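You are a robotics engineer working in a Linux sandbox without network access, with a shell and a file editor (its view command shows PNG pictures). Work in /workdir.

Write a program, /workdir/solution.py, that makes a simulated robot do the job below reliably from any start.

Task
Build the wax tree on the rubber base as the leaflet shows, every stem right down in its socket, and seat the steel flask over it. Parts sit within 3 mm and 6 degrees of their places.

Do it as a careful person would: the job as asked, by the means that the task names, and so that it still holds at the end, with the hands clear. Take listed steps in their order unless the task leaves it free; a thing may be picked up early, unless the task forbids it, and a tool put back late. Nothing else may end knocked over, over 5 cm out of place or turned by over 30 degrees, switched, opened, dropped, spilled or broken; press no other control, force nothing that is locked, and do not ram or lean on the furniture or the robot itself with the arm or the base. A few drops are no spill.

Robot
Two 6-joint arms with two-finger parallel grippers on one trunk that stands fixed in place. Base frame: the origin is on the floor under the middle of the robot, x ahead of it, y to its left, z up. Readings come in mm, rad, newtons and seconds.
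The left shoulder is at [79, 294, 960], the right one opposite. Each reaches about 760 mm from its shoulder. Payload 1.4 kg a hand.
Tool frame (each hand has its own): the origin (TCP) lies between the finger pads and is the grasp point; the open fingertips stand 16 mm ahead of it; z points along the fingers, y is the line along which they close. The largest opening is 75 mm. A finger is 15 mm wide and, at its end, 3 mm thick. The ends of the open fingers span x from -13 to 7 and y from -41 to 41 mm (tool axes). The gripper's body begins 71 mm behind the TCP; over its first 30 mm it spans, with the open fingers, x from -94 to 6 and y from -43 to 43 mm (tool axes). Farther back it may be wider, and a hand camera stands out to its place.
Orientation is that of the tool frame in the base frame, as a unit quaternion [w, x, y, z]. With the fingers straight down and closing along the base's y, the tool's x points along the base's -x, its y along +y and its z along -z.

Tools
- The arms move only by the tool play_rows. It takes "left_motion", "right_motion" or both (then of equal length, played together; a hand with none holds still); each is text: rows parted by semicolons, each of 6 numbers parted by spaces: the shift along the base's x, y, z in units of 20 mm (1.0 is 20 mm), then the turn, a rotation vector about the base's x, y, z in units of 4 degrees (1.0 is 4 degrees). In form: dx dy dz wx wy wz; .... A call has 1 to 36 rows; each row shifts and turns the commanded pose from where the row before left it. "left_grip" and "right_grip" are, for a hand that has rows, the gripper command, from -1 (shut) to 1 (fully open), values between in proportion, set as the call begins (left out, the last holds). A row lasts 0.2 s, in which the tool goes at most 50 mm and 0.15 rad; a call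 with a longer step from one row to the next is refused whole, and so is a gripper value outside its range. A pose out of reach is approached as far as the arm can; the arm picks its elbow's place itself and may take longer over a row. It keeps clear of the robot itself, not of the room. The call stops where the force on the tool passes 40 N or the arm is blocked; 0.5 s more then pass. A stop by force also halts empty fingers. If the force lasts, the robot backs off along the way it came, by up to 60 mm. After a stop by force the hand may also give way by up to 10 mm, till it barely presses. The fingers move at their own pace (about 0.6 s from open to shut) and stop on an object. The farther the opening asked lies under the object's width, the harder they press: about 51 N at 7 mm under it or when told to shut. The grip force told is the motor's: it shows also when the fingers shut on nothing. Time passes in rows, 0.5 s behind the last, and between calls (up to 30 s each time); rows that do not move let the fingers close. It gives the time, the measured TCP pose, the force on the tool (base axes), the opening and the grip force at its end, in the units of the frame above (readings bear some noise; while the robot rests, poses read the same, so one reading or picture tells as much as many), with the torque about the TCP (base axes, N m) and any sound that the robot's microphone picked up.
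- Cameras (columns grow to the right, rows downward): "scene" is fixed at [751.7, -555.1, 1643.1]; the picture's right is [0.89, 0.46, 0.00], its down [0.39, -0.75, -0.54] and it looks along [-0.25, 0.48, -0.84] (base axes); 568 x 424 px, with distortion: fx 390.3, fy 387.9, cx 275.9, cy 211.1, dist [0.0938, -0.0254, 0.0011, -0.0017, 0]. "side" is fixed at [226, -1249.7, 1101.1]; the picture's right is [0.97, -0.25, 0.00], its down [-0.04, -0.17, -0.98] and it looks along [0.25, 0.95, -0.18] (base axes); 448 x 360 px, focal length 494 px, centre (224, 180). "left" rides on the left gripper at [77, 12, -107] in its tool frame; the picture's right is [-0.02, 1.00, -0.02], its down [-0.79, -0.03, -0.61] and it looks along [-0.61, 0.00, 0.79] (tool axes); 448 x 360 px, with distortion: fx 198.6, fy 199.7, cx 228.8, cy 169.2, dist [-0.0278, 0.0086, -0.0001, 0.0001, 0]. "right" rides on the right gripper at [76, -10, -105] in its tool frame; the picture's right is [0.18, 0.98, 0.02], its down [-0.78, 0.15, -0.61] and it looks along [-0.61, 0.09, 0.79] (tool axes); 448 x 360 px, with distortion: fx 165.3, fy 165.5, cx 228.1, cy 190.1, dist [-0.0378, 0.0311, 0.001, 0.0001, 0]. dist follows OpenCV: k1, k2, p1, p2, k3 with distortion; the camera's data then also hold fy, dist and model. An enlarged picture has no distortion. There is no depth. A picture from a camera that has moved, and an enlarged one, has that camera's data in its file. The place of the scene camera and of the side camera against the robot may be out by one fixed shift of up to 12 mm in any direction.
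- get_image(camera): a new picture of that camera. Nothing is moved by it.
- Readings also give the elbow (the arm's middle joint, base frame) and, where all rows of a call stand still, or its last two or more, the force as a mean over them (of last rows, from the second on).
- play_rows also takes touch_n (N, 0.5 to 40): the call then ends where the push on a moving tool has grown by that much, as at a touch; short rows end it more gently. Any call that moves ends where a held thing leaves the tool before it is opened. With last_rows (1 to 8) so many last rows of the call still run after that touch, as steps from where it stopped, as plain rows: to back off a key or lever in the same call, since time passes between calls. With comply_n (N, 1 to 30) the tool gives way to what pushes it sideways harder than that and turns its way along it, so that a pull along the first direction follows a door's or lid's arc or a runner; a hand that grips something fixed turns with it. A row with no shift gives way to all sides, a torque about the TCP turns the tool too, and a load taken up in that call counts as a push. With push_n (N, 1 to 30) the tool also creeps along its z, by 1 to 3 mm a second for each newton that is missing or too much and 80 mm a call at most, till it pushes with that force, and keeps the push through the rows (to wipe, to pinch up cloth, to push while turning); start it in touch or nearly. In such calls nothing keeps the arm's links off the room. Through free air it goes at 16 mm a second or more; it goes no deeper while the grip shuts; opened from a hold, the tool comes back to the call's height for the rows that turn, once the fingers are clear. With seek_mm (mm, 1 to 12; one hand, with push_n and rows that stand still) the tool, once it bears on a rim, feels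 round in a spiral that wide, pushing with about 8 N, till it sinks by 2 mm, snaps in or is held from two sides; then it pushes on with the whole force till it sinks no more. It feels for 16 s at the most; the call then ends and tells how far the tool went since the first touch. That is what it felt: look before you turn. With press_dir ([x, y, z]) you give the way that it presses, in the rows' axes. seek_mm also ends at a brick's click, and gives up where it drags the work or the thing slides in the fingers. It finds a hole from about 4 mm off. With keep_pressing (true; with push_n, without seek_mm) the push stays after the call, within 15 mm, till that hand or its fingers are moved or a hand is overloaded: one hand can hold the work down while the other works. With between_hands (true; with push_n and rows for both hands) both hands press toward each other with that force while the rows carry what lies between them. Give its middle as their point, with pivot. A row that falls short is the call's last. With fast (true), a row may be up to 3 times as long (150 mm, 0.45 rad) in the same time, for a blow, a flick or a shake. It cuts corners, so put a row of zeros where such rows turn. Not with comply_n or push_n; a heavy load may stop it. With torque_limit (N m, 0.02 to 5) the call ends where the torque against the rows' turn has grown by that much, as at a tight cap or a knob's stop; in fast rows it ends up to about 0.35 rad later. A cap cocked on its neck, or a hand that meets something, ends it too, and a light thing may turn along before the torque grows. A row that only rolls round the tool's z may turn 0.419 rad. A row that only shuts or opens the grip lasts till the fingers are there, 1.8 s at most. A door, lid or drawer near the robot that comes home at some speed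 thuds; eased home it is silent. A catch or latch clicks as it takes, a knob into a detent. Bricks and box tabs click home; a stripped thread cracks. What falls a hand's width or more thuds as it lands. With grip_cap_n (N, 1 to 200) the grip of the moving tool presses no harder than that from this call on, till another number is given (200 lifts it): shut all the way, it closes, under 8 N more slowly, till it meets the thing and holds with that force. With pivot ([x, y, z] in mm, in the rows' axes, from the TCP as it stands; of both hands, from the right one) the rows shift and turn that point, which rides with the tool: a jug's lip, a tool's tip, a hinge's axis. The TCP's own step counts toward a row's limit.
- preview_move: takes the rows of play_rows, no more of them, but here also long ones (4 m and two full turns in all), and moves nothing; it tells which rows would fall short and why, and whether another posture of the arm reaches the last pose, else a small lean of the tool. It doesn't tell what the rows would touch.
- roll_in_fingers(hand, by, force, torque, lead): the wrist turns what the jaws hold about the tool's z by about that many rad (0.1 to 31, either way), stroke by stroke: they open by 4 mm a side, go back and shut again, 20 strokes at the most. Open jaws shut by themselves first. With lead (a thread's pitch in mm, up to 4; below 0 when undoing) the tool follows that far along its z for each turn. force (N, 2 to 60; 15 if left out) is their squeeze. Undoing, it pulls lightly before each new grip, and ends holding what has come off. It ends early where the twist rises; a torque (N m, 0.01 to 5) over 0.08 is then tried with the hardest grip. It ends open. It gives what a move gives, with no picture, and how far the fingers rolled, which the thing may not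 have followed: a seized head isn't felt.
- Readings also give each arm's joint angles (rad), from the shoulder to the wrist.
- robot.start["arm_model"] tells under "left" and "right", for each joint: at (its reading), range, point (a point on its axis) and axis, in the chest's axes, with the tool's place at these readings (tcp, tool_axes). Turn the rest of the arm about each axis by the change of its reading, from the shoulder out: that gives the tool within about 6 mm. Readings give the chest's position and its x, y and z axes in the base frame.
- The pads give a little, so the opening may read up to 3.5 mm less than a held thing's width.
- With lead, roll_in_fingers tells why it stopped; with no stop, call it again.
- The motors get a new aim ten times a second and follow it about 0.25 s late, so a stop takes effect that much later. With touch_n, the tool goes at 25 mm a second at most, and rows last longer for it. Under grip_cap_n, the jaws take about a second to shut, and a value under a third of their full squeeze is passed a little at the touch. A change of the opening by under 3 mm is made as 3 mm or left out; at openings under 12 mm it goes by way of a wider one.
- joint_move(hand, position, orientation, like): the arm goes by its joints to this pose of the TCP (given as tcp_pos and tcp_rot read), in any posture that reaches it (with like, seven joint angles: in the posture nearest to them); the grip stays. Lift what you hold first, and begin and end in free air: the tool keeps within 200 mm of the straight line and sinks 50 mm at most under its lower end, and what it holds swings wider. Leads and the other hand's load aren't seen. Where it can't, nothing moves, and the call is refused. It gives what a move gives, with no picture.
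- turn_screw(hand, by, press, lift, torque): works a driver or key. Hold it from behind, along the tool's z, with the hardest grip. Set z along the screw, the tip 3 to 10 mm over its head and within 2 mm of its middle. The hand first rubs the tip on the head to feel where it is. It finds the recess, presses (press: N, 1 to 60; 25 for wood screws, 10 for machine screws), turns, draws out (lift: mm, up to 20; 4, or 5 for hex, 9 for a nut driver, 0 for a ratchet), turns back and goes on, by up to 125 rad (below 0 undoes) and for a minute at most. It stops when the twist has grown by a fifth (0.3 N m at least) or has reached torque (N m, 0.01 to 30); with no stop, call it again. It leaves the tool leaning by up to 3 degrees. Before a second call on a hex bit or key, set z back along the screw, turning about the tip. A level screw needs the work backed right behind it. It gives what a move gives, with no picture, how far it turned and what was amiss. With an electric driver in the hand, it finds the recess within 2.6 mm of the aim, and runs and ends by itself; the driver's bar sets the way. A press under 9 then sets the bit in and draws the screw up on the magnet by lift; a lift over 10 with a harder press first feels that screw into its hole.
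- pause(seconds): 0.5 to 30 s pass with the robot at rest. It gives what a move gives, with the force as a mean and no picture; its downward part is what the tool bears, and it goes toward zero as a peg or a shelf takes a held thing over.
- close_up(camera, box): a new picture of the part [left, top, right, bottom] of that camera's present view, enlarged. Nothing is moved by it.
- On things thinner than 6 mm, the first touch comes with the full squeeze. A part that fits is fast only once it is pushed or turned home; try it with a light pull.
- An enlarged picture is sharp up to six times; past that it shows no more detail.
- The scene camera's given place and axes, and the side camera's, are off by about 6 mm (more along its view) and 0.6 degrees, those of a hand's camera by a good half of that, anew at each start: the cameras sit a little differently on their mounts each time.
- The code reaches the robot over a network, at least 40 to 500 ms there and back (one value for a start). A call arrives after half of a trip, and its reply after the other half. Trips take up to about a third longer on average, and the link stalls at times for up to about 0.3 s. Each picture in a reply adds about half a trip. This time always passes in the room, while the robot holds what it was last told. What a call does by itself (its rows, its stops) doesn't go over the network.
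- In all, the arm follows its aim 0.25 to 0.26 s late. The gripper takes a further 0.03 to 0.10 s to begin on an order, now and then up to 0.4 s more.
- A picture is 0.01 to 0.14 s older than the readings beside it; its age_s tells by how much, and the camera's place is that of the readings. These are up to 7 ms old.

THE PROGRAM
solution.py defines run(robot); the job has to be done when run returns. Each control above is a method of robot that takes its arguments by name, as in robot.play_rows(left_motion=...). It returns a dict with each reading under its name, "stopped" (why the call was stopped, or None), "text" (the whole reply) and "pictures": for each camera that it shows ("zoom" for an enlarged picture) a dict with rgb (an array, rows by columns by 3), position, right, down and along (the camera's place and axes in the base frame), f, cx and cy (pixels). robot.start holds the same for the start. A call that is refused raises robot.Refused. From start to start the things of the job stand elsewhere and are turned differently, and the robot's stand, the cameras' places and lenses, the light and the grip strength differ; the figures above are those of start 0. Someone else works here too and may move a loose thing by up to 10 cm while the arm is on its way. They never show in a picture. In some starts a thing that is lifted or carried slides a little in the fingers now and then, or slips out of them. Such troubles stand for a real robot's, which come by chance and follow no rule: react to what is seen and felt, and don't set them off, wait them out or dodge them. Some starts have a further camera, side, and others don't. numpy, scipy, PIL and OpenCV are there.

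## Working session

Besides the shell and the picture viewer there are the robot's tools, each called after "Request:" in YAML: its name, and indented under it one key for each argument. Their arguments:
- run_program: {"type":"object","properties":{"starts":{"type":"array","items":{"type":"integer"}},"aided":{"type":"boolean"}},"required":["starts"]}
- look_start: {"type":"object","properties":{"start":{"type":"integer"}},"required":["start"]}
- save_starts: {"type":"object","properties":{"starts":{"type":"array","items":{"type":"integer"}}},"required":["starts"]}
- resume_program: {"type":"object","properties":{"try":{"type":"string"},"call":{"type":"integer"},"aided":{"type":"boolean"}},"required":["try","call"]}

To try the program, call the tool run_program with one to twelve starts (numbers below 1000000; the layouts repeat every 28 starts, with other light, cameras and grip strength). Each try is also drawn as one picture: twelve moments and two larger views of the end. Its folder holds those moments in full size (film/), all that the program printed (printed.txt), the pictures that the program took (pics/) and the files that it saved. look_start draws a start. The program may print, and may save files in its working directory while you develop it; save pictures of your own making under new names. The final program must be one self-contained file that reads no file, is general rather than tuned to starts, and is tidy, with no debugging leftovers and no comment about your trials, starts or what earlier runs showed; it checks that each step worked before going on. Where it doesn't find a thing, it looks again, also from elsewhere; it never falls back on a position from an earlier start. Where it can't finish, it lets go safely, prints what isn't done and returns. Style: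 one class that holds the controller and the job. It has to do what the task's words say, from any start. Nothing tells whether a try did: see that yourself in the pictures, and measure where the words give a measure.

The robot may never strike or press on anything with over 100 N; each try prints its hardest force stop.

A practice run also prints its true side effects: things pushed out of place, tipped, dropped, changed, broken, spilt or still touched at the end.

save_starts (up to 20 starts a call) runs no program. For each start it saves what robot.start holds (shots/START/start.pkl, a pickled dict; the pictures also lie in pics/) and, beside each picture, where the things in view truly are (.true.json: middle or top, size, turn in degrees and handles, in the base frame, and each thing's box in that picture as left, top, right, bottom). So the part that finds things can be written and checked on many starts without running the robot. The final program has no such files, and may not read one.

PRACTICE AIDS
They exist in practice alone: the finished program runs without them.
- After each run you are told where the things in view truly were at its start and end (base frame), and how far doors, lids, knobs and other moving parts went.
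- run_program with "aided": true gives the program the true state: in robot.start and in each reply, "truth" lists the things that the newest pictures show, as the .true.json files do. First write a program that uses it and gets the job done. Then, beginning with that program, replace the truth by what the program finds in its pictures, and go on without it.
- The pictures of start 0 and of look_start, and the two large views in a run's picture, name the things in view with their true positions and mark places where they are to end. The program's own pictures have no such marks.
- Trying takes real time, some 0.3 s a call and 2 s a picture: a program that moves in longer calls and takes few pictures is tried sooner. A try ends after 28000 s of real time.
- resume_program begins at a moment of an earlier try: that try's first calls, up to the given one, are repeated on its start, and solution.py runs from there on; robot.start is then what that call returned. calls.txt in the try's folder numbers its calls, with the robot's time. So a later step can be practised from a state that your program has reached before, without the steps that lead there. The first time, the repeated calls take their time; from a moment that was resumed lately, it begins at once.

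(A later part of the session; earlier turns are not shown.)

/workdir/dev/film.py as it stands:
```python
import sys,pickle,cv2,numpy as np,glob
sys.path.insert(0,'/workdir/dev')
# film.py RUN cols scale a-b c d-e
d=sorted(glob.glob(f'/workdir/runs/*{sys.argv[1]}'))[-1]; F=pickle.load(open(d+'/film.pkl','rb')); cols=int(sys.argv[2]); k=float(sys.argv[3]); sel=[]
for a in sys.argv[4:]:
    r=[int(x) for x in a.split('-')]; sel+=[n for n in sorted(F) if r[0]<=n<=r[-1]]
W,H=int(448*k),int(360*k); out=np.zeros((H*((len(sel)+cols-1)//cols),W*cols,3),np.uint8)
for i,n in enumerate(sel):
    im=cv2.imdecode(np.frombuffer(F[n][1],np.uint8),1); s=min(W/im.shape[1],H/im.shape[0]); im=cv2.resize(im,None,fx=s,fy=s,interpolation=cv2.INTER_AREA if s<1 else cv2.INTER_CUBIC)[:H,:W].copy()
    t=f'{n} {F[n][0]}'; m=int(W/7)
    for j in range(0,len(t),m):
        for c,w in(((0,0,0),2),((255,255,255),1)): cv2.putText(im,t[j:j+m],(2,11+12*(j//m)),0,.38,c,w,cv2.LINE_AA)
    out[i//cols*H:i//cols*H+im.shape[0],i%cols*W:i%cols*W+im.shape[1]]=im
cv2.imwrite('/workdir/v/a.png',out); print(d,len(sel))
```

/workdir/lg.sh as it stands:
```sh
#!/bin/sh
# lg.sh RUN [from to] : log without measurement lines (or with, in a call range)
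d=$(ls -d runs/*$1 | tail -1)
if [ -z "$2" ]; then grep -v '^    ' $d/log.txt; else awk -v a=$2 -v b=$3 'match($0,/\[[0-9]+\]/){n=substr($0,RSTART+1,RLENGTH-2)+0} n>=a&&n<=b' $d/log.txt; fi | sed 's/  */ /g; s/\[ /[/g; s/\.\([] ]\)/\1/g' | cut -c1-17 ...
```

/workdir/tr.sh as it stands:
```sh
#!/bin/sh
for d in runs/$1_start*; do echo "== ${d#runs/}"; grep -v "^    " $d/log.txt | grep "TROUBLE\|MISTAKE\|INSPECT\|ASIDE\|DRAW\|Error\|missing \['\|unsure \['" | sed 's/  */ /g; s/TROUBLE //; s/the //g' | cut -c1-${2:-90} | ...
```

```bash
cd /workdir && ./tr.sh 049 | grep -A1 "start8[69]\|start9[349]" | cut -c1-1500; ./lg.sh 049_start93 760 960 | cut -c1-150
```

```text
== 049_start86
INSPECT signet ring;[502] no hand could take signet ring;DRAW signet ring [687. 88. 742.] left 0.0 [-0.8 -0.4 0.5 14.7 -7. 11. ] pitch 41 [-53. 53.;[510] signet ring is not where it was;
--
== 049_start89
[295] signet ring is not where it was;[1048] right arm was stopped: stopped in row 12 (right hand): held thing left tool; comman;[1111] right hand did not get hold of solitaire;[1314] solitaire does not go in;[1455] solitaire is not where it was;[1627] solitaire does not go in;
--
== 049_start93
missing [] unsure ['flask'];[854] wide band does not go in;[869] hub is not where it was;[890] hub is not where it was;[914] hub is not where it was;[936] hub is not where it was;[949] base is not to be seen;ASIDE wide band 1.04494980433368;[997] a wide band was missing;[1004] wide band lies otherwise than it seemed;[1106] hub is not where it was;[1170] hub is not where it was;[1236] hub is not where it was;[1255] left arm was stopped: stopped in row 19 (left hand): held thing left tool; commande;[1290] right hand does not get round wide band;[1331] hub is not where it was;ASIDE wide band 1.0295003637412283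;[1361] a wide band was missing;ASIDE wide band 1.3955442909846556;
== 049_start94
MISTAKE flask [ 482. -226. 823.] False;MISTAKE flask [ 477. -225. 830.] False;missing [] unsure ['flask'];[275] signet ring is not where it was;[301] left hand did not get hold of signet ring;[720] hub sits badly;[1041] wide band does not go in;[1046] left arm does not reach that far;[1050] left arm does not reach that far;[1059] left arm does not reach that far;[1063] left arm does not reach that far;[1067] left arm does not reach that far;[1073] left arm does not reach that far;[1077] left arm does not reach that far;[1081] left arm does not reach that far;[1087] left arm does not reach that far;[1091] left arm does not reach that far;[1095] left arm does not reach that far;[1101] left arm does not reach that far;[1105] left arm does not reach that far;[1109] left arm does not reach that far;[1115] left arm does not reach that far;[1119] left arm does not reach that far;ASIDE wide band 1.7116957123109189;KeyError: 'gave up';
--
== 049_start99
missing [] unsure ['hub', 'signet ring'];INSPECT signet ring;[462] no hand could take signet ring;DRAW signet ring [193. 2. 736.] right 0.0 [-1. -0.1 0. 2.7 -2.4 17.7] pitch 35 [52. 30. 0.;[548] signet ring sits badly;[863] right hand does not get round hub;[882] hub is not where it was;[891] hub is not where it was;
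 [761] right wide b q0.97 n185 s0/0 m2 [2.4 -1.3 3.5 0.1 -0.3 -0.5]
 [762] left wide b q0.79 n68 s0/0 m1 [2.1 5.4 1.7 0 -0 -0.1]
 dock [762] 0.0 [0.2 1 1.3] [-0 0 -1] F [-1 1 0]
 closed 7.8 40.6
 [766] right wide b q0.84 n49 s0/0 m4 [0.8 -0.5 3.5 -0.6 0.3 -0 ]
 [767] left wide b q0.68 n72 s23/23 m1** [0.7 3 2.3 0.2 -1.5 0.2]
 in hand [0.4 -0.5 1.8 0.5 -0.8 0.1]
 ck [767]
 direct 3.5 passing inf relay inf
INSERT wide band right [-0.43 -0.39 0.82]
 [772] right hub q0.52 n50 s0/0 m12 NO [0.5 0.2 0.6 0.4 -2.7 7.8]
 [772] right wide b q0.86 n38 s0/0 m1 [0.5 0.1 1.8 0 0 -0 ]
 [773] left hub q0.78 n167 s0/0 m1 [-0.5 3.2 1.6 0.2 0.2 0.9]
 [773] left wide b q0.85 n43 s16/16 m7 [7.2 2.2 5.2 0.6 -1.1 0 ]
 fit [773] [9.6 3.4 34.6] [1.6 -1.1 -1 ] F [-0 0 1] lag [7.4 -2.8 -0.7]
 [775] right hub q0.77 n141 s0/0 m4 [1.4 -3.1 2.1 -0.2 -0.9 -0.3]
 [775] right wide b q0.86 n44 s0/0 m1 [0.6 0.1 2.1 -0 -0 0.1]
 [776] left hub q0.77 n182 s0/0 m14 [-0.6 1.1 0.8 -0.7 0.3 0.4]
 [776] left wide b q0.56 n45 s20/20 m2 NO [1.6 1.2 0.9 0.1 -0.1 -0.2]
 fit [776] [-3.5 -2.9 9.1] [-1 1.2 0.3] F [-1 -2 0] lag [-3.7 2.6 -0.4]
 [778] right hub q0.76 n122 s0/0 m4 [0.2 -3.6 2.6 -0.6 -0.2 0.3]
 [778] right wide b q0.77 n46 s0/0 m1 [0.6 0.2 2.1 0.1 -0 0 ]
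 [779] left hub q0.80 n177 s0/0 m1 [0.5 -0.2 -0.5 -0.1 0.2 0.1]
 [779] left wide b q0.54 n45 s20/20 m1 NO [1.4 0.9 0.8 -0.1 -0.2 -0 ]
 fit [779] [-1.9 -1.5 9.4] [-0.1 0.6 -0 ] F [-1 -2 -0] lag [-1.7 1.4 -0.4]
 [781] right hub q0.86 n131 s0/0 m5 [0.2 -4.3 3.1 -0.4 0 -0.1]
 [781] right wide b q0.80 n41 s0/0 m6 [1.4 0.4 4 0.2 -0.2 0.1]
 [782] left hub q0.86 n187 s0/0 m1 [0.6 -0.4 -0.6 0 0.1 0.1]
 [782] left wide b q0.61 n49 s20/20 m3** [1 0.4 1.4 -0.1 -0.3 0 ]
 fit [782] [-0 -0.5 10.6] [-0.3 -0.1 0.4] F [-1 -0 -0] lag [0.1 0.2 -0.8]
 [784] right hub q0.82 n96 s0/0 m2 [-0.1 0.2 1.6 0.5 -0.2 1.2]
 [784] right wide b q0.90 n54 s0/0 m1 [0.5 0.1 1.8 -0.1 0.2 -0.1]
 [785] left hub q0.75 n197 s0/0 m6 [2 1.1 -1.4 -0.5 0.3 0.2]
 [785] left wide b q0.52 n43 s21/21 m0 NO [-0 -0.2 0.3 -0.5 0.8 0 ]
 fit [785] [1.7 -1.1 8.4] [0.5 -0.3 -0.9] F [-2 -2 4] lag [2.3 0.1 -5.8]
 [788] right hub q0.83 n112 s0/0 m2 [-0.1 -0.6 0.3 -0.2 -1 2.3]
 [788] right wide b q0.85 n38 s0/0 m11 [0.1 0.3 6 -0.5 2.1 -0.3]
 [789] left hub q0.86 n191 s0/0 m2* [1.6 -0.9 -1.8 -1.7 0.3 0.1]
 [789] left wide b q0.47 n39 s14/18 m1 NO [1.6 0.5 -0.2 0.1 -2.3 -0.2]
 fit [789] [-3.2 -1.9 6.7] [-0.3 4 -0.4] F [0 -1 0] lag [0.4 1.6 -1.4]
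 [792] right hub q0.65 n113 s0/0 m3** [0.5 -1.7 2.3 -0.1 -0.8 0.4]
 [792] right wide b q0.76 n34 s0/0 m2* [0.9 -0.2 1.7 -1.7 1 2.2]
 [793] left hub q0.82 n167 s0/0 m9 [2.6 1.4 -1.7 -0.4 0.1 0.2]
 [793] left wide b q0.52 n39 s19/20 m1 NO [2.1 1.3 0 0.3 -2.1 -0.2]
 fit [793] [-4.2 -1.8 10.7] [-2.6 -0.2 1.3] F [-2 -1 -0] lag [-2.2 0.8 -2.6]
 [795] right hub q0.80 n72 s0/0 m2** [0.7 -3.5 1.5 -0.2 -0.3 0.1]
 [795] right wide b q0.80 n53 s0/0 m2* [2.5 0.2 3.3 -0.3 -1.8 -0.4]
 [796] left hub q0.82 n170 s0/0 m3* [2.8 -4.1 -2.9 -1 0.7 0.2]
 [796] left wide b q0.50 n39 s19/19 m1 NO [1.1 -0.2 1.2 -0.4 0.6 0.1]
 fit [796] [-0.8 -1 7.6] [0.5 -1.9 0.1] F [-1 -2 -0] lag [-0.3 0.4 -0.4]
 [798] right hub q0.75 n115 s0/0 m5 [0.1 -4.8 3 -0.1 -0.2 0.1]
 [798] right wide b q0.88 n55 s0/0 m3 [1.5 0.2 5 -0 3.3 -0.1]
 [799] left hub q0.76 n160 s0/0 m3* [2.5 -3.7 -2 -1.3 0.8 1 ]
 [799] left wide b q0.57 n41 s21/21 m2 NO [1.2 -0.6 0.6 -0.5 0.7 -0.1]
 fit [799] [-4.1 -0.7 8.2] [0.5 1.1 -0.9] F [-1 -1 1] lag [-1.1 0.6 -0.3]
 [801] right hub q0.81 n110 s0/0 m4 [-0.4 -3.9 2.7 -0.1 -0.2 0.1]
 [801] right wide b q0.83 n52 s0/0 m2 [1 0 2.8 0.1 -0.8 0 ]
 [802] left hub q0.80 n159 s0/0 m3* [2.5 -3.1 -2 -1.4 1 1.1]
 [802] left wide b q0.54 n40 s20/21 m2 NO [1.5 0.1 0.4 -0.2 0 -0.1]
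 fit [802] [-2.8 -0.6 7.8] [0.6 0.3 -0.5] F [-1 -3 1] lag [-0.3 0.5 -0.1]
 [804] right hub q0.76 n97 s0/0 m5 [0.1 -4.3 2.9 -0.2 0.3 -0.5]
 [804] right wide b q0.81 n56 s0/0 m4 [1.4 0.2 4.9 -0 1.2 -0.1]
 [805] left hub q0.79 n155 s0/0 m4* [2.9 -3.6 -1.9 -1 1.7 0.6]
 [805] left wide b q0.54 n39 s20/20 m3 NO [1.7 -0.2 0.2 -0.5 -0.7 -0.1]
 fit [805] [-3.7 -0.2 8.5] [0.6 0.9 0.3] F [-2 -2 2] lag [0.4 -0.2 -0.8]
 [807] right hub q0.76 n80 s0/0 m2 [0.2 -0.3 2.4 0.2 -0.2 -0 ]
 [807] right wide b q0.77 n57 s0/0 m2 [1.2 0.1 3.9 -0 0.2 -0.2]
 [808] left hub q0.75 n161 s0/0 m4 [1.5 -0.9 -1.1 0.1 0.3 0.1]
 [808] left wide b q0.57 n45 s21/21 m0 NO [0.3 0.1 -0.4 -0.1 0.7 -0.1]
 fit [808] [-1.8 -0.1 9.5] [0.1 -0 -0.1] F [-2 -1 2] lag [-1.4 0.2 -0.7]
 [810] right hub q0.82 n80 s0/0 m7 [0.4 -5.5 1.8 -0.3 -0.2 -0.1]
 [810] right wide b q0.83 n59 s0/0 m5 [1.5 0.3 5.4 -0 -1.6 -0 ]
 [811] left hub q0.86 n199 s0/0 m7* [3.3 -4.5 -1.5 -2 1.9 1.7]
 [811] left wide b q0.52 n34 s14/15 m3 NO [1.8 -0 0.3 -0.4 -0.5 -0.1]
 fit [811] [-3.9 -0.8 8.1] [0.5 1 -0.9] F [-3 -2 1] lag [-0.3 -0.1 -0.9]
 [813] right hub q0.84 n129 s0/0 m8 [0 -2.4 4.1 -0.1 0.6 -0.9]
 [813] right wide b q0.76 n56 s0/0 m3 [1.3 0.2 4.1 0 0.2 -0.1]
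 [814] left hub q0.83 n183 s0/0 m4 [1.5 -0.9 -1.2 0.2 0.1 0.2]
 [814] left wide b q0.54 n44 s20/20 m0 NO [1.2 1.1 -0.7 0.3 1.1 -0.2]
 fit [814] [-0.7 0.5 9.2] [0.1 0.1 1 ] F [-2 -1 2] lag [-0.6 -0.3 -0.1]
 [816] right hub q0.79 n101 s0/0 m2 [0.3 -1.1 2.2 0.6 0.4 -0.1]
 [816] right wide b q0.81 n61 s0/0 m7 [1.5 0.3 6.3 -0.3 -1.3 -0.2]
 [817] left hub q0.87 n195 s0/0 m4 [3 0.2 -2.4 -0.5 0.1 0.4]
 [817] left wide b q0.59 n41 s15/16 m0 NO [0.7 0.4 -0.6 -0 0.8 -0.1]
 fit [817] [-1.1 0.3 8.8] [0 -0.5 0.5] F [-3 -4 9] lag [0.9 -0.5 -5.9]
 [820] right hub q0.93 n74 s0/0 m3 [2.1 0.7 1.7 -0.4 -0.6 1.7]
 [820] right wide b q0.82 n65 s0/0 m4 [1.8 0.1 4.7 -0.5 -0.2 0.1]
 [821] left hub q0.85 n184 s0/0 m2 [2.9 -0.6 -2.3 -0.4 0.7 0.8]
 [821] left wide b q0.43 n31 s7/7 m0 NO [0.3 0.2 -0.8 0.2 2.2 -0.1]
 fit [821] [-0 -1.9 5.5] [-0.2 -0.4 -2.4] F [-0 -0 3] lag [-0.7 1.3 -1 ]
 [823] right hub q0.83 n73 s0/0 m2* [0.7 0.1 1.5 -1.1 -0.2 2.5]
 [823] right wide b q0.79 n66 s0/0 m1 [0.5 -0.1 1.7 0.5 0.6 0.1]
 [824] left hub q0.84 n179 s0/0 m3 [2 -0.7 -1.8 -0.7 0.6 0.7]
 [824] left wide b - NO 
 fit [824] [-0.4 -1.6 3.5] [0.6 0.9 -2.4] F [-2 -1 7] lag [-0 1.5 -2.6]
 [827] right hub q0.86 n78 s0/0 m2 [0.8 -0 2.2 -0.2 -0 1.1]
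 [827] right wide b q0.76 n43 s0/0 m4 [-0.8 -0.1 2.3 0.3 2.1 0.7]
 [828] left hub q0.75 n172 s0/0 m2 [2.6 -0.5 -2.8 -0.5 -0.2 -0.3]
 [828] left wide b - NO 
 fit [828] [-2.4 -1.7 2.8] [0.1 1.8 -0.3] F [-2 -2 6] lag [0.2 1.3 -2.9]
 [831] right hub q0.85 n67 s0/0 m15 [-0.2 -9.9 1 -1.1 -0.1 -0.2]
 [831] right wide b q0.84 n54 s0/0 m3 [0.8 0 3.5 -0.1 -0.5 0.1]
 [832] left hub q0.77 n140 s0/0 m41 [0.3 -8.5 -0.5 -0.6 -0.1 -0.4]
 [832] left wide b q0.28 n22 s20/20 m0 NO [0.4 -0.1 1.3 -0.1 0.4 0 ]
 fit [832] [-2.2 -1.6 9 ] [-0.7 0.2 0.3] F [-2 -3 4] lag [0.1 1.3 -0.8]
 [834] right hub q0.84 n73 s0/0 m15 [-0.2 -8.5 3.4 -0.6 0 -0.3]
 [834] right wide b q0.88 n64 s0/0 m2 [0.8 0.1 2 0.1 2.2 0.2]
 [835] left hub q0.87 n129 s0/0 m13 [1.9 -4.3 -2.8 -0.1 -0 -0.1]
 [835] left wide b q0.38 n33 s8/8 m5 NO [-0.1 -0.3 -5 -0.3 -2 -0.1]
 fit [835] [-2.6 -1.5 11.1] [-0.2 1.7 0.3] F [-2 -2 5] lag [-0.6 1.5 -2.2]
 [837] right hub q0.78 n88 s0/0 m1* [0.9 -3.3 -0.3 0.7 -0.2 -1.3]
 [837] right wide b q0.85 n81 s0/0 m4* [2.6 -0.1 5.1 0.2 -2.4 1 ]
 [838] left hub q0.85 n155 s0/0 m9 [5.3 0.9 -5.8 -1.2 0.6 0.9]
 [838] left wide b q0.36 n30 s11/11 m2 NO [-0.5 0.1 -3.7 -0 -2.5 -0.1]
 fit [838] [-2.3 -1.4 11.9] [-0.2 -2.6 2.3] F [-4 -2 7] lag [-0.8 0.2 -4 ]
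 [840] right hub q0.84 n71 s0/0 m6 [2 -5.1 3.4 -0.5 -0.3 -0.3]
 [840] right wide b q0.78 n68 s0/0 m2 [0.5 0.1 1.1 0.1 -0.8 0.3]
 [841] left hub q0.79 n180 s0/0 m3* [2 -1 -0.8 -1.6 1.3 2.2]
 [841] left wide b q0.33 n23 s0/0 m2 NO [-0.9 0.5 -3.2 0.2 0.5 0 ]
 fit [841] [-0.7 -2.8 6.9] [1.9 0.5 -1.3] F [-2 -2 5] lag [-1.1 0.6 0.6]
 [843] right hub q0.77 n71 s0/0 m3 [2.8 -0.8 0 0.2 -0 -0.6]
 [843] right wide b q0.82 n76 s0/0 m2 [1 0.1 3.7 0 -0.5 0.1]
 [844] left hub q0.84 n185 s0/0 m3* [6.4 -0.4 -1.9 -1.2 1.4 0.6]
 [844] left wide b q0.41 n29 s2/2 m3 NO [-1.5 1.3 -3 0.3 2 0.2]
 fit [844] [-0.6 -4.9 8.4] [0.1 -1 0.4] F [-2 -2 5] lag [-0.5 0.9 0.7]
 [846] right hub q0.82 n70 s0/0 m14 [0.1 -9.9 2.2 -0.9 -0.1 -0.4]
 [846] right wide b q0.85 n76 s0/0 m3 [1.2 0.1 4.1 0 -0.1 -0 ]
 [847] left hub q0.84 n116 s0/0 m32 [0.3 -6 1.2 -0.4 -0 -0.4]
 [847] left wide b q0.39 n32 s2/2 m5 NO [-1.3 0.1 -6.1 0.2 0.8 -0.1]
 fit [847] [0.4 -1.5 10.6] [-0.5 -0.2 0.2] F [-3 -1 5] lag [2.8 0.8 -1.3]
 [849] right hub q0.75 n80 s0/0 m5 [0.3 -5 3 -0.3 -0.1 -0.1]
 [849] right wide b q0.76 n75 s0/0 m2 [1 0.1 3.4 0 -0.1 0.1]
 [850] left hub q0.58 n180 s0/0 m3 NO [2.6 -0.4 -1.5 -1.3 1.1 1.7]
 [850] left wide b q0.38 n36 s3/3 m5 NO [-1.1 -0.3 -5.9 0.1 0.4 -0.3]
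 fit [850] [-0.9 0 9.7] [-1.7 -1 -0.7] F [-3 -2 6] lag [0.5 1.2 -0.5]
 [852] right hub q0.76 n67 s0/0 m2 [2.1 -0.6 0.4 -0.3 0.2 -0.2]
 [852] right wide b q0.78 n66 s0/0 m0 [0.4 0.1 1.5 -0.1 0.1 -0.1]
 [853] left hub q0.66 n178 s0/0 m7*** [1.6 1.4 -0.8 -2.8 1.5 2 ]
 [853] left wide b q0.24 n20 s0/0 m5 NO [-2.3 0.5 -5.8 0.2 0.7 0.1]
 fit [853] [1.2 -2.7 7.8] [0.5 1.5 -1.6] F [-3 -2 10] lag [1.8 1.5 -5.2]
TROUBLE [854] the wide band does not go in
 ck [854]
 turn 2.48 0 2.48 1.36
 [858] right wide b q0.84 n61 s0/0 m1 [0.8 0 5.6 -0 1.3 -0 ]
 [859] left wide b q0.25 n34 s21/21 m4 NO [-0.9 -0.7 -8.4 -0.1 0.5 -0.2]
 turn 1.65 4 2.79 1.49
 [864] left base q0.88 n514 s0/0 m5 [-15.2 3.7 4.2 -1.5 0.9 0.8]
 [864] left sprue - NO 
 [864] left hub q0.11 n34 s0/0 m0 NO [0 0.5 -0 -0.3 0.2 -0.4]
 [864] left wide b - NO 
 [864] left wide b - NO 
 [864] left wide b - NO 
 [864] left hub q0.07 n10 s0/0 m0 NO [0.7 0 0 -0.1 0.2 0.8]
 [864] left signet - NO 
 [864] left signet q0.27 n43 s0/0 m21 NO [5.6 -3.1 9.3 -0.3 14 -0.6]
 [864] left signet q0.40 n6 s0/0 m1 NO [0.3 -2.2 -0.2 2.3 0.7 1 ]
 [864] left signet - NO 
 ck [864]
 direct 3.2 passing inf relay inf
INSERT wide band right [0.03 -0.57 0.82]
 [868] right hub q0.33 n79 s0/0 m3 NO [4.2 5.2 0.7 -0.2 0.1 -1.6]
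 [868] right wide b q0.81 n52 s0/0 m3* [2.3 0.6 5.3 2 -2.5 -1.5]
 [869] left hub q0.21 n70 s0/0 m7 NO [-6.8 9.8 -1.9 -0.9 1.7 -1.6]
 [869] left wide b q0.65 n47 s8/20 m0** [0.2 -0.8 -2.4 -0.2 1 -0 ]
TROUBLE [869] the hub is not where it was
 ck [869]
 turn 2.79 2 2.79 1.83
 [872] right wide b q0.78 n61 s0/0 m3 [2.2 0.7 5.1 2.3 -2.1 -1.9]
 [873] left wide b q0.65 n90 s14/34 m2** [0.1 -3.2 -2.4 -1.1 -1 -0.2]
 turn 4.33 0 4.33 2.55
 [879] left base q0.84 n352 s0/0 m1 [-0.3 0.9 2.3 -0.4 0.3 -0.7]
 [879] left sprue - NO 
 [879] left hub q0.12 n68 s0/0 m1 NO [0.9 0.5 0.2 -0.7 0.5 0.7]
 [879] left wide b - NO 
 [879] left wide b - NO 
 [879] left wide b - NO 
 [879] left hub - NO 
 [879] left signet - NO 
 [879] left signet q0.18 n36 s0/0 m1 NO [1.5 -0.7 0.2 1.1 3.3 0 ]
 [879] left signet q0.69 n20 s0/0 m9*** [4.6 5.6 -1.3 -6.5 6.7 0.5]
 [879] left signet - NO 
 [881] left sprue q0.21 n74 s0/0 m6 NO [3.7 6.2 -4.3 -0.7 0.6 0.1]
 [881] left hub q0.29 n104 s0/0 m3 NO [2.3 2.4 1.4 -0.4 -1.8 -2.3]
 [883] left sprue - NO 
 [883] left hub q0.21 n102 s0/0 m12 NO [-14.2 15.1 -11.1 1.4 3.6 0.6]
 [884] left sprue - NO 
 [884] left hub q0.15 n88 s0/0 m11 NO [-14 14.3 -11.8 1.8 3.1 0.6]
 [886] left sprue q0.22 n43 s0/0 m1 NO [-6.8 -0.1 0.4 0.2 0.9 -0.4]
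 [886] left hub q0.23 n98 s0/0 m1 NO [0.8 -1.7 -2.3 0.9 0.1 -0.6]
 tree hub 0.0 0.0 [0 -0 0 0 0 0]
 direct 7.0 passing inf relay inf
INSERT wide band right [0.03 -0.57 0.82]
 [889] right hub q0.36 n70 s0/0 m3 NO [2.7 -2 -1.7 -0.3 -2.7 -0.1]
 [889] right wide b q0.80 n32 s0/0 m3 [1.2 0.1 2.6 0.2 -0.2 -0.1]
 [890] left hub q0.28 n84 s0/0 m2 NO [-4 9.6 -3.4 1.7 0 0 ]
 [890] left wide b q0.80 n62 s19/19 m0* [-1.4 -1.2 -1.8 -0.9 2.9 0.1]
TROUBLE [890] the hub is not where it was
 ck [890]
 turn 3.4 0 3.4 1.77
 [893] right wide b q0.82 n59 s0/0 m2 [1.9 0.5 5.7 0.5 -3.1 -0.8]
 [894] left wide b q0.81 n89 s24/24 m2 [-3 -2.6 -3.1 -0.9 5 0.3]
 turn 3.59 1 3.83 2.15
 [899] left base q0.87 n388 s0/0 m0 [-1.4 -3.3 0.9 0.2 0.3 1.2]
 [899] left sprue - NO 
 [899] left hub q0.17 n48 s0/0 m1 NO [1.2 1.4 -0.1 -0.7 0.7 0.7]
 [899] left wide b - NO 
 [899] left wide b - NO 
 [899] left wide b - NO 
 [899] left hub q0.06 n13 s0/0 m1 NO [1.4 1.2 0.2 -0.4 0.4 0.4]
 [899] left signet - NO 
 [899] left signet q0.28 n22 s0/0 m9 NO [4.2 -5 2.7 5 8.7 -3.9]
 [899] left signet q0.38 n19 s0/0 m12 NO [8.3 5.6 -1.2 -7.2 13.6 -1.5]
 [899] left signet - NO 
 [901] left sprue - NO 
 [901] left hub q0.30 n33 s0/0 m16 NO [-11.4 20.1 -20.2 3.3 1.6 0.3]
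 [903] left sprue q0.14 n42 s0/0 m3 NO [-5 -3.9 7.7 -1.4 -0.8 0 ]
 [903] left hub q0.28 n99 s0/0 m5 NO [-13.5 2.1 0.2 0.6 1.6 -2.2]
 [904] left sprue q0.22 n37 s0/0 m3 NO [-10.1 1 1.3 0.7 0.9 -1.4]
 [904] left hub q0.29 n89 s0/0 m4 NO [-13.6 1.4 -1.5 -0.1 0.7 -0.7]
 [906] left sprue q0.23 n50 s0/0 m4 NO [-10.6 0.2 3.4 0.5 1.5 -2.5]
 [906] left hub q0.23 n106 s0/0 m4 NO [-13.4 2 -0.1 0.3 0.8 -0.3]
 tree hub 0.0 0.0 [0 0 0 -0 -0 0]
 direct 5.0 passing inf relay inf
INSERT wide band right [0.14 -0.55 0.82]
[912] !! ["right joints allow a turn about the tool's z of: [1.047, -3.142]", 'heard: thud, thud']
 [913] right hub q0.41 n66 s0/0 m4 NO [6.2 -2.2 1.1 -0.3 -3.7 0 ]
 [913] right wide b q1.00 n38 s0/0 m1 [1.2 0.2 3.3 0.3 -0 -0 ]
 [914] left hub q0.14 n73 s0/0 m2 NO [6.4 -4.6 -7.3 0.4 -0.2 1.2]
 [914] left wide b q0.71 n49 s18/18 m2** [-0.5 -0.3 -1.8 1.5 -2.6 -0.3]
TROUBLE [914] the hub is not where it was
 ck [914]
 turn 3.2 0 3.2 1.84
 [917] right wide b q0.98 n55 s0/0 m1 [1.2 0.3 3.6 1 -0.3 -0.1]
 [918] left wide b q0.73 n93 s30/30 m1** [0.6 -3.1 -0.6 -0 -2.9 -0.2]
 turn 2.95 4 4.19 2.61
 [924] left base q0.83 n458 s0/0 m1 [-0.7 4.2 3 0.8 0.4 -0.5]
 [924] left sprue - NO 
 [924] left hub - NO 
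 [924] left wide b - NO 
 [924] left wide b - NO 
 [924] left wide b - NO 
 [924] left hub - NO 
 [924] left signet - NO 
 [924] left signet q0.43 n22 s0/0 m0 NO [-0.4 1.6 0.2 -1.8 -0.8 0.7]
 [924] left signet - NO 
 [924] left signet q0.18 n28 s2/4 m15 NO [1.8 7.7 4.3 -8.4 5.8 2.8]
 [926] left sprue q0.57 n106 s0/0 m26 NO [2.8 -16 11.9 0 1.8 -6.2]
 [926] left hub q0.39 n83 s0/0 m4 NO [-3.2 8.6 -2.6 -1 0.3 0.2]
 [928] left sprue q0.71 n87 s0/0 m24** [-15.7 8.9 7.5 -0.9 0.2 -6.4]
 [928] left hub - NO 
 [930] left sprue - NO 
 [930] left hub - NO 
 [932] left sprue - NO 
 [932] left hub q0.46 n126 s0/0 m13 NO [11.3 -8.9 -13.8 1.1 -2.9 0.1]
 tree hub 0.0 0.0 [0 -0 0 0 0 0]
 direct 15.2 passing inf relay inf
INSERT wide band right [0.44 -0.36 0.82]
 [935] right hub q0.39 n59 s0/0 m7 NO [7.3 -7.6 -1 -0.9 -4.5 -0.3]
 [935] right wide b q0.97 n34 s0/0 m1 [0.6 0.1 1.5 0.1 -0 0 ]
 [936] left hub q0.36 n98 s0/0 m8 NO [4.3 15.3 -12 2.1 0.8 1.9]
 [936] left wide b q0.76 n80 s23/23 m3* [-5.4 -11.1 -4.3 -1.5 -0.3 0.7]
TROUBLE [936] the hub is not where it was
 ck [936]
 turn 2.77 0 2.77 1.55
 [939] right wide b q0.98 n55 s0/0 m1 [1.2 0.3 3.3 -0.1 2.3 -0.1]
 [940] left wide b q0.58 n87 s30/30 m3 NO [-5.4 -11.1 -5 -0.6 -2.1 0.6]
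 turn 6.54 8 7.01 4.24
 [945] left base q0.58 n248 s0/0 m2 NO [-15.2 -3.1 -3.6 0.1 0.1 2.1]
 [945] left sprue q0.25 n29 s0/0 m1 NO [8.8 13.4 2 0.5 -0.2 -0.5]
 [945] left hub q0.24 n34 s0/0 m12 NO [46.4 -9.5 -27.2 0.2 -4 -2.6]
 [945] left wide b q0.64 n23 s0/0 m11*** [-17.7 -18.2 -50 -0.1 4.3 -0.3]
 [945] left wide b - NO 
 [945] left wide b - NO 
 [945] left hub - NO 
 [945] left signet - NO 
 [945] left signet q0.75 n26 s0/0 m2 [-3.5 -0.3 -2.4 2.1 0.4 -3 ]
 [945] left signet q0.13 n28 s0/0 m3 NO [4.7 -8.5 2.5 3.3 7.2 3.2]
 [945] left signet - NO 
 turn 1.55 34 2.46 0.74
 [949] right base q0.48 n309 s0/0 m10 NO [-33.9 17.3 9.5 -0.9 4.2 -2.1]
 [949] right sprue q0.24 n17 s0/0 m2 NO [-1.2 -2 0.7 0 0.5 14.9]
 [949] right hub q0.20 n81 s0/0 m5 NO [-28.6 16.6 1.5 0.4 -0.4 5.7]
 [949] right wide b q0.36 n32 s2/11 m6 NO [30.2 -1.1 27 1 -0.1 -0.5]
 [949] right wide b q0.12 n14 s1/4 m14 NO [13.6 -62.4 -7 9.1 0.8 10.6]
 [949] right wide b - NO 
 [949] right hub q0.20 n26 s0/0 m4 NO [7.5 -30.2 -0.1 -0.6 -0.1 -3.8]
 [949] right signet q0.92 n77 s1/1 m10* [-27.1 8 -23 -23.2 -2.9 10.8]
 [949] right signet q0.83 n43 s0/0 m5* [-3.2 -2 -1.6 1.7 -5.6 11.6]
 [949] right signet q0.91 n49 s0/0 m2 [1.5 -1.5 1.4 2.7 1.4 -0.3]
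 [949] right signet q0.59 n48 s3/3 m17 NO [4.5 1.2 14.5 -0.7 11.3 3.1]
TROUBLE [949] the base is not to be seen
 ck [949]
 turn 1.96 0 1.96 0.85
 [951] right wide b q0.85 n56 s0/0 m1 [-0.6 0.2 0.1 -1.7 1.1 -1.5]
SEARCH base
 [952] left solita q0.92 n235 s0/0 m9 [21.9 4.4 -3 -0.5 -2 -0.1]
 bearings left 1 1
 [954] identify left base [939 -91 740] 0.18 False
 [955] identify left base [928 -16 740] 0.18 False
 [956] identify left base [848 207 740] None False
 [957] right flask q0.96 n482 s0/0 m8 [1.4 16 -3.6 2.3 -0.3 0.3]
 [958] right hub q0.92 n265 s0/0 m0 [0.2 -0 -0.5 0.1 -0 0.2]
 [959] right solita q0.90 n150 s0/0 m8 [-3.5 0.2 0.5 0.7 -2.1 -0.6]
 [960] right solita q0.89 n201 s0/0 m2 [2.9 -4.6 3.6 -0.1 0.2 -0.1]
```

```bash
cd /workdir && python3 dev/film.py 049_start93 4 0.85 781-782 784-785 795-796 816-817 827-828 852-853
```

```text
/workdir/runs/049_start93 12
```

View /workdir/v/a.png

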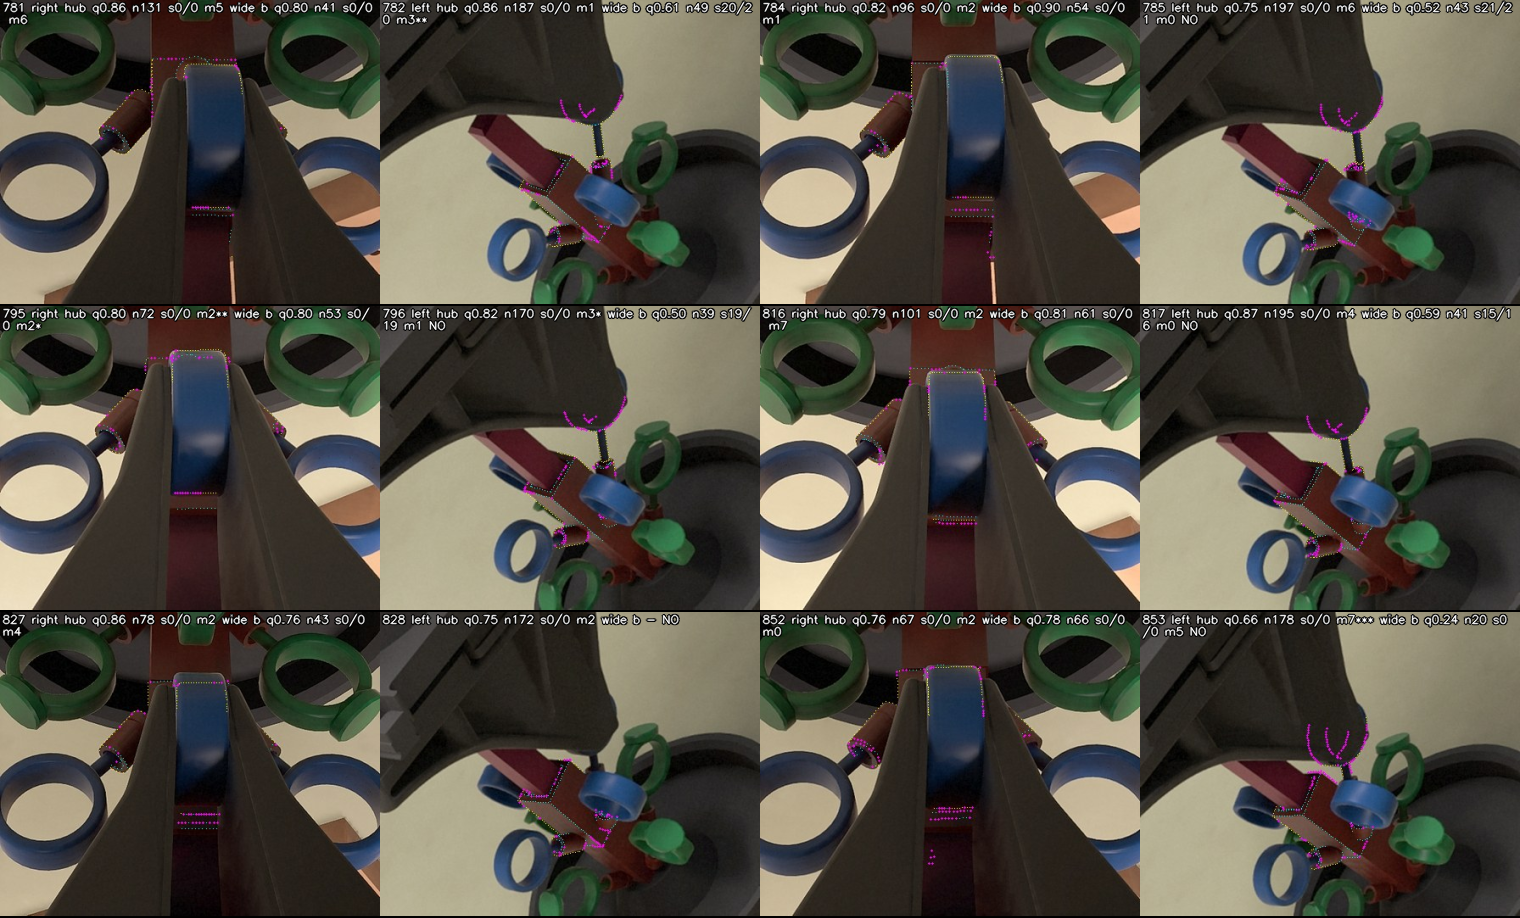

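```bash
cd /workdir && ./lg.sh 049_start94 925 1062 | grep -v "^ \[" | cut -c1-130; python3 dev/film.py 049_start94 4 0.7 985-986 1000-1001 1020-1021 1039-1040
```

```text
 in hand [2 -0.2 1.7 -0.1 -0 1.2]
 ck [926]
 direct 1.7 passing inf relay inf
INSERT wide band left [0.13 0.56 0.82]
 fit [930] [-4.8 -0.2 37.7] [-0 -0.6 0.9] F [-2 0 0] lag [0.7 -0.7 -3.1]
 fit [933] [-1.4 -0.5 10.2] [0.5 -0.5 -1 ] F [1 0 2] lag [0.1 -0.9 1.1]
 fit [936] [0.4 0.3 9.1] [0.1 -0.1 -0 ] F [1 0 1] lag [-0.8 0.4 1.4]
 fit [939] [0.2 0.1 1.5] [0.2 -0.5 -0.4] F [2 0 -0] lag [-0.4 0.3 1.6]
 fit [942] [-0.2 -0.1 0.3] [-0.3 2.3 -0.2] F [0 0 1] lag [0.6 -0.4 -1.2]
 fit [947] [-0.2 -0 0.4] [-1 5.7 0.4] F [-0 -0 -1] lag [1.6 0.1 -0 ]
 ck [947]
costs [5 5] [5 10]
PICK wide band [563 290 765] left 7.9 [-0.2 0 -1 0 0 15 ] pitch 80
 turn 3.69 0 3.69 0.71
 dock [956] 0 [10.2 8.1 -30.4] [2 -1 -0] F [-0 -1 0]
 dock [959] 0.0 [-1 -0.7 2.3] [0 -0 -0] F [-1 0 1]
 dock [962] 0.0 [0.9 -1.5 1.7] [0 0 0] F [-1 0 1]
 dock [965] 0.0 [-0.5 0.3 2.2] [-0 -0 -0] F [-4 0 -1]
 dock [968] 0.0 [-1.1 1.2 -0.3] [-0 -1 -0] F [1 1 0]
 closed 7.7 44.6
 in hand [1.6 0.2 1.7 0.4 0 0.2]
 ck [973]
 direct 1.8 passing inf relay inf
INSERT wide band left [-0.56 0.13 0.82]
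 fit [977] [-6 -6.3 39.3] [-2.1 -0.1 -0.1] F [-0 1 -1] lag [2.1 -4.7 -7.1]
 fit [980] [1.6 -1.4 8.2] [-0.1 0.1 -0.3] F [-1 1 2] lag [-1.9 -1.2 2.2]
 fit [983] [-2 1.7 7.7] [-0.2 0.6 -1 ] F [-1 1 1] lag [1.4 0.3 1.1]
 fit [986] [-0.9 -1 10.4] [0 0.1 -0.2] F [-2 1 1] lag [0.1 0.9 -0.1]
 fit [989] [-0.6 -0.2 8.9] [0.1 -0.3 0.1] F [-2 0 1] lag [0.4 -0.2 0.5]
 fit [992] [0.1 -0.1 2.3] [0.5 -0.8 0.4] F [-3 1 -0] lag [0.2 0.4 0.9]
 fit [995] [-0 -0.4 0.4] [-0.3 -3.5 -0.1] F [-4 2 2] lag [-2.4 -0.1 -1.1]
 fit [1000] [0.5 0.1 0.3] [-0.3 -5.9 0.2] F [2 -1 -0] lag [-1.3 0.1 -0.3]
 ck [1000]
costs [9] [9]
PICK wide band [528 162 764] left 7.9 [0.3 -0 -0.9 -4 -0 18 ] pitch 70
 turn 3.63 0 3.63 0.68
 dock [1008] 0 [-7.8 -2.5 -38.4] [0 -1 -1] F [1 -0 0]
 dock [1011] 0.0 [1.5 1 0 ] [2 -1 -0] F [1 -0 1]
 dock [1014] 0.0 [0.4 -2.7 -0 ] [-1 -0 2] F [0 0 1]
 dock [1017] 0.0 [-0.9 1.7 2.3] [-1 -0 -1] F [-1 -0 -0]
 dock [1020] 0.0 [-0.9 -0 -0.6] [-0 -0 -0] F [-0 0 1]
 closed 7.6 45.3
 in hand [-0.9 0.4 0.1 0.8 1.7 -0.1]
 ck [1025]
 direct 6.2 passing inf relay inf
INSERT wide band left [-0.12 -0.55 0.82]
 fit [1029] [8.2 -5.9 35.8] [-3 -0.9 -0.6] F [0 0 1] lag [6.2 4.9 -0.3]
 fit [1032] [2.9 -0.9 13.4] [0.3 0.9 0.1] F [2 -2 -1] lag [1.7 0.6 -1.3]
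 fit [1035] [3.2 1.4 14.4] [0.9 -0.2 0.1] F [1 -4 1] lag [3.1 -1.5 -3.1]
 fit [1038] [1.5 1.4 15 ] [0.7 -0.1 0.5] F [2 -3 1] lag [2.2 -1.7 -4.3]
 fit [1041] [3.5 1.7 14.9] [1.2 0.7 -0.6] F [2 -2 3] lag [3.9 -1.6 -2.9]
TROUBLE [1041] the wide band does not go in
 ck [1041]
 turn 2.74 2 2.9 1.96
TROUBLE [1046] the left arm does not reach that far
 ck [1046]
 turn 2.27 1 2.75 2.03
TROUBLE [1050] the left arm does not reach that far
 ck [1050]
 turn 2.7 0 2.7 1.91
 END -37.0 69.4 69.4 -37.0
TROUBLE [1059] the left arm does not reach that far
 ck [1059]
 turn 1.31 18 2.92 1.79
/workdir/runs/049_start94 5
```

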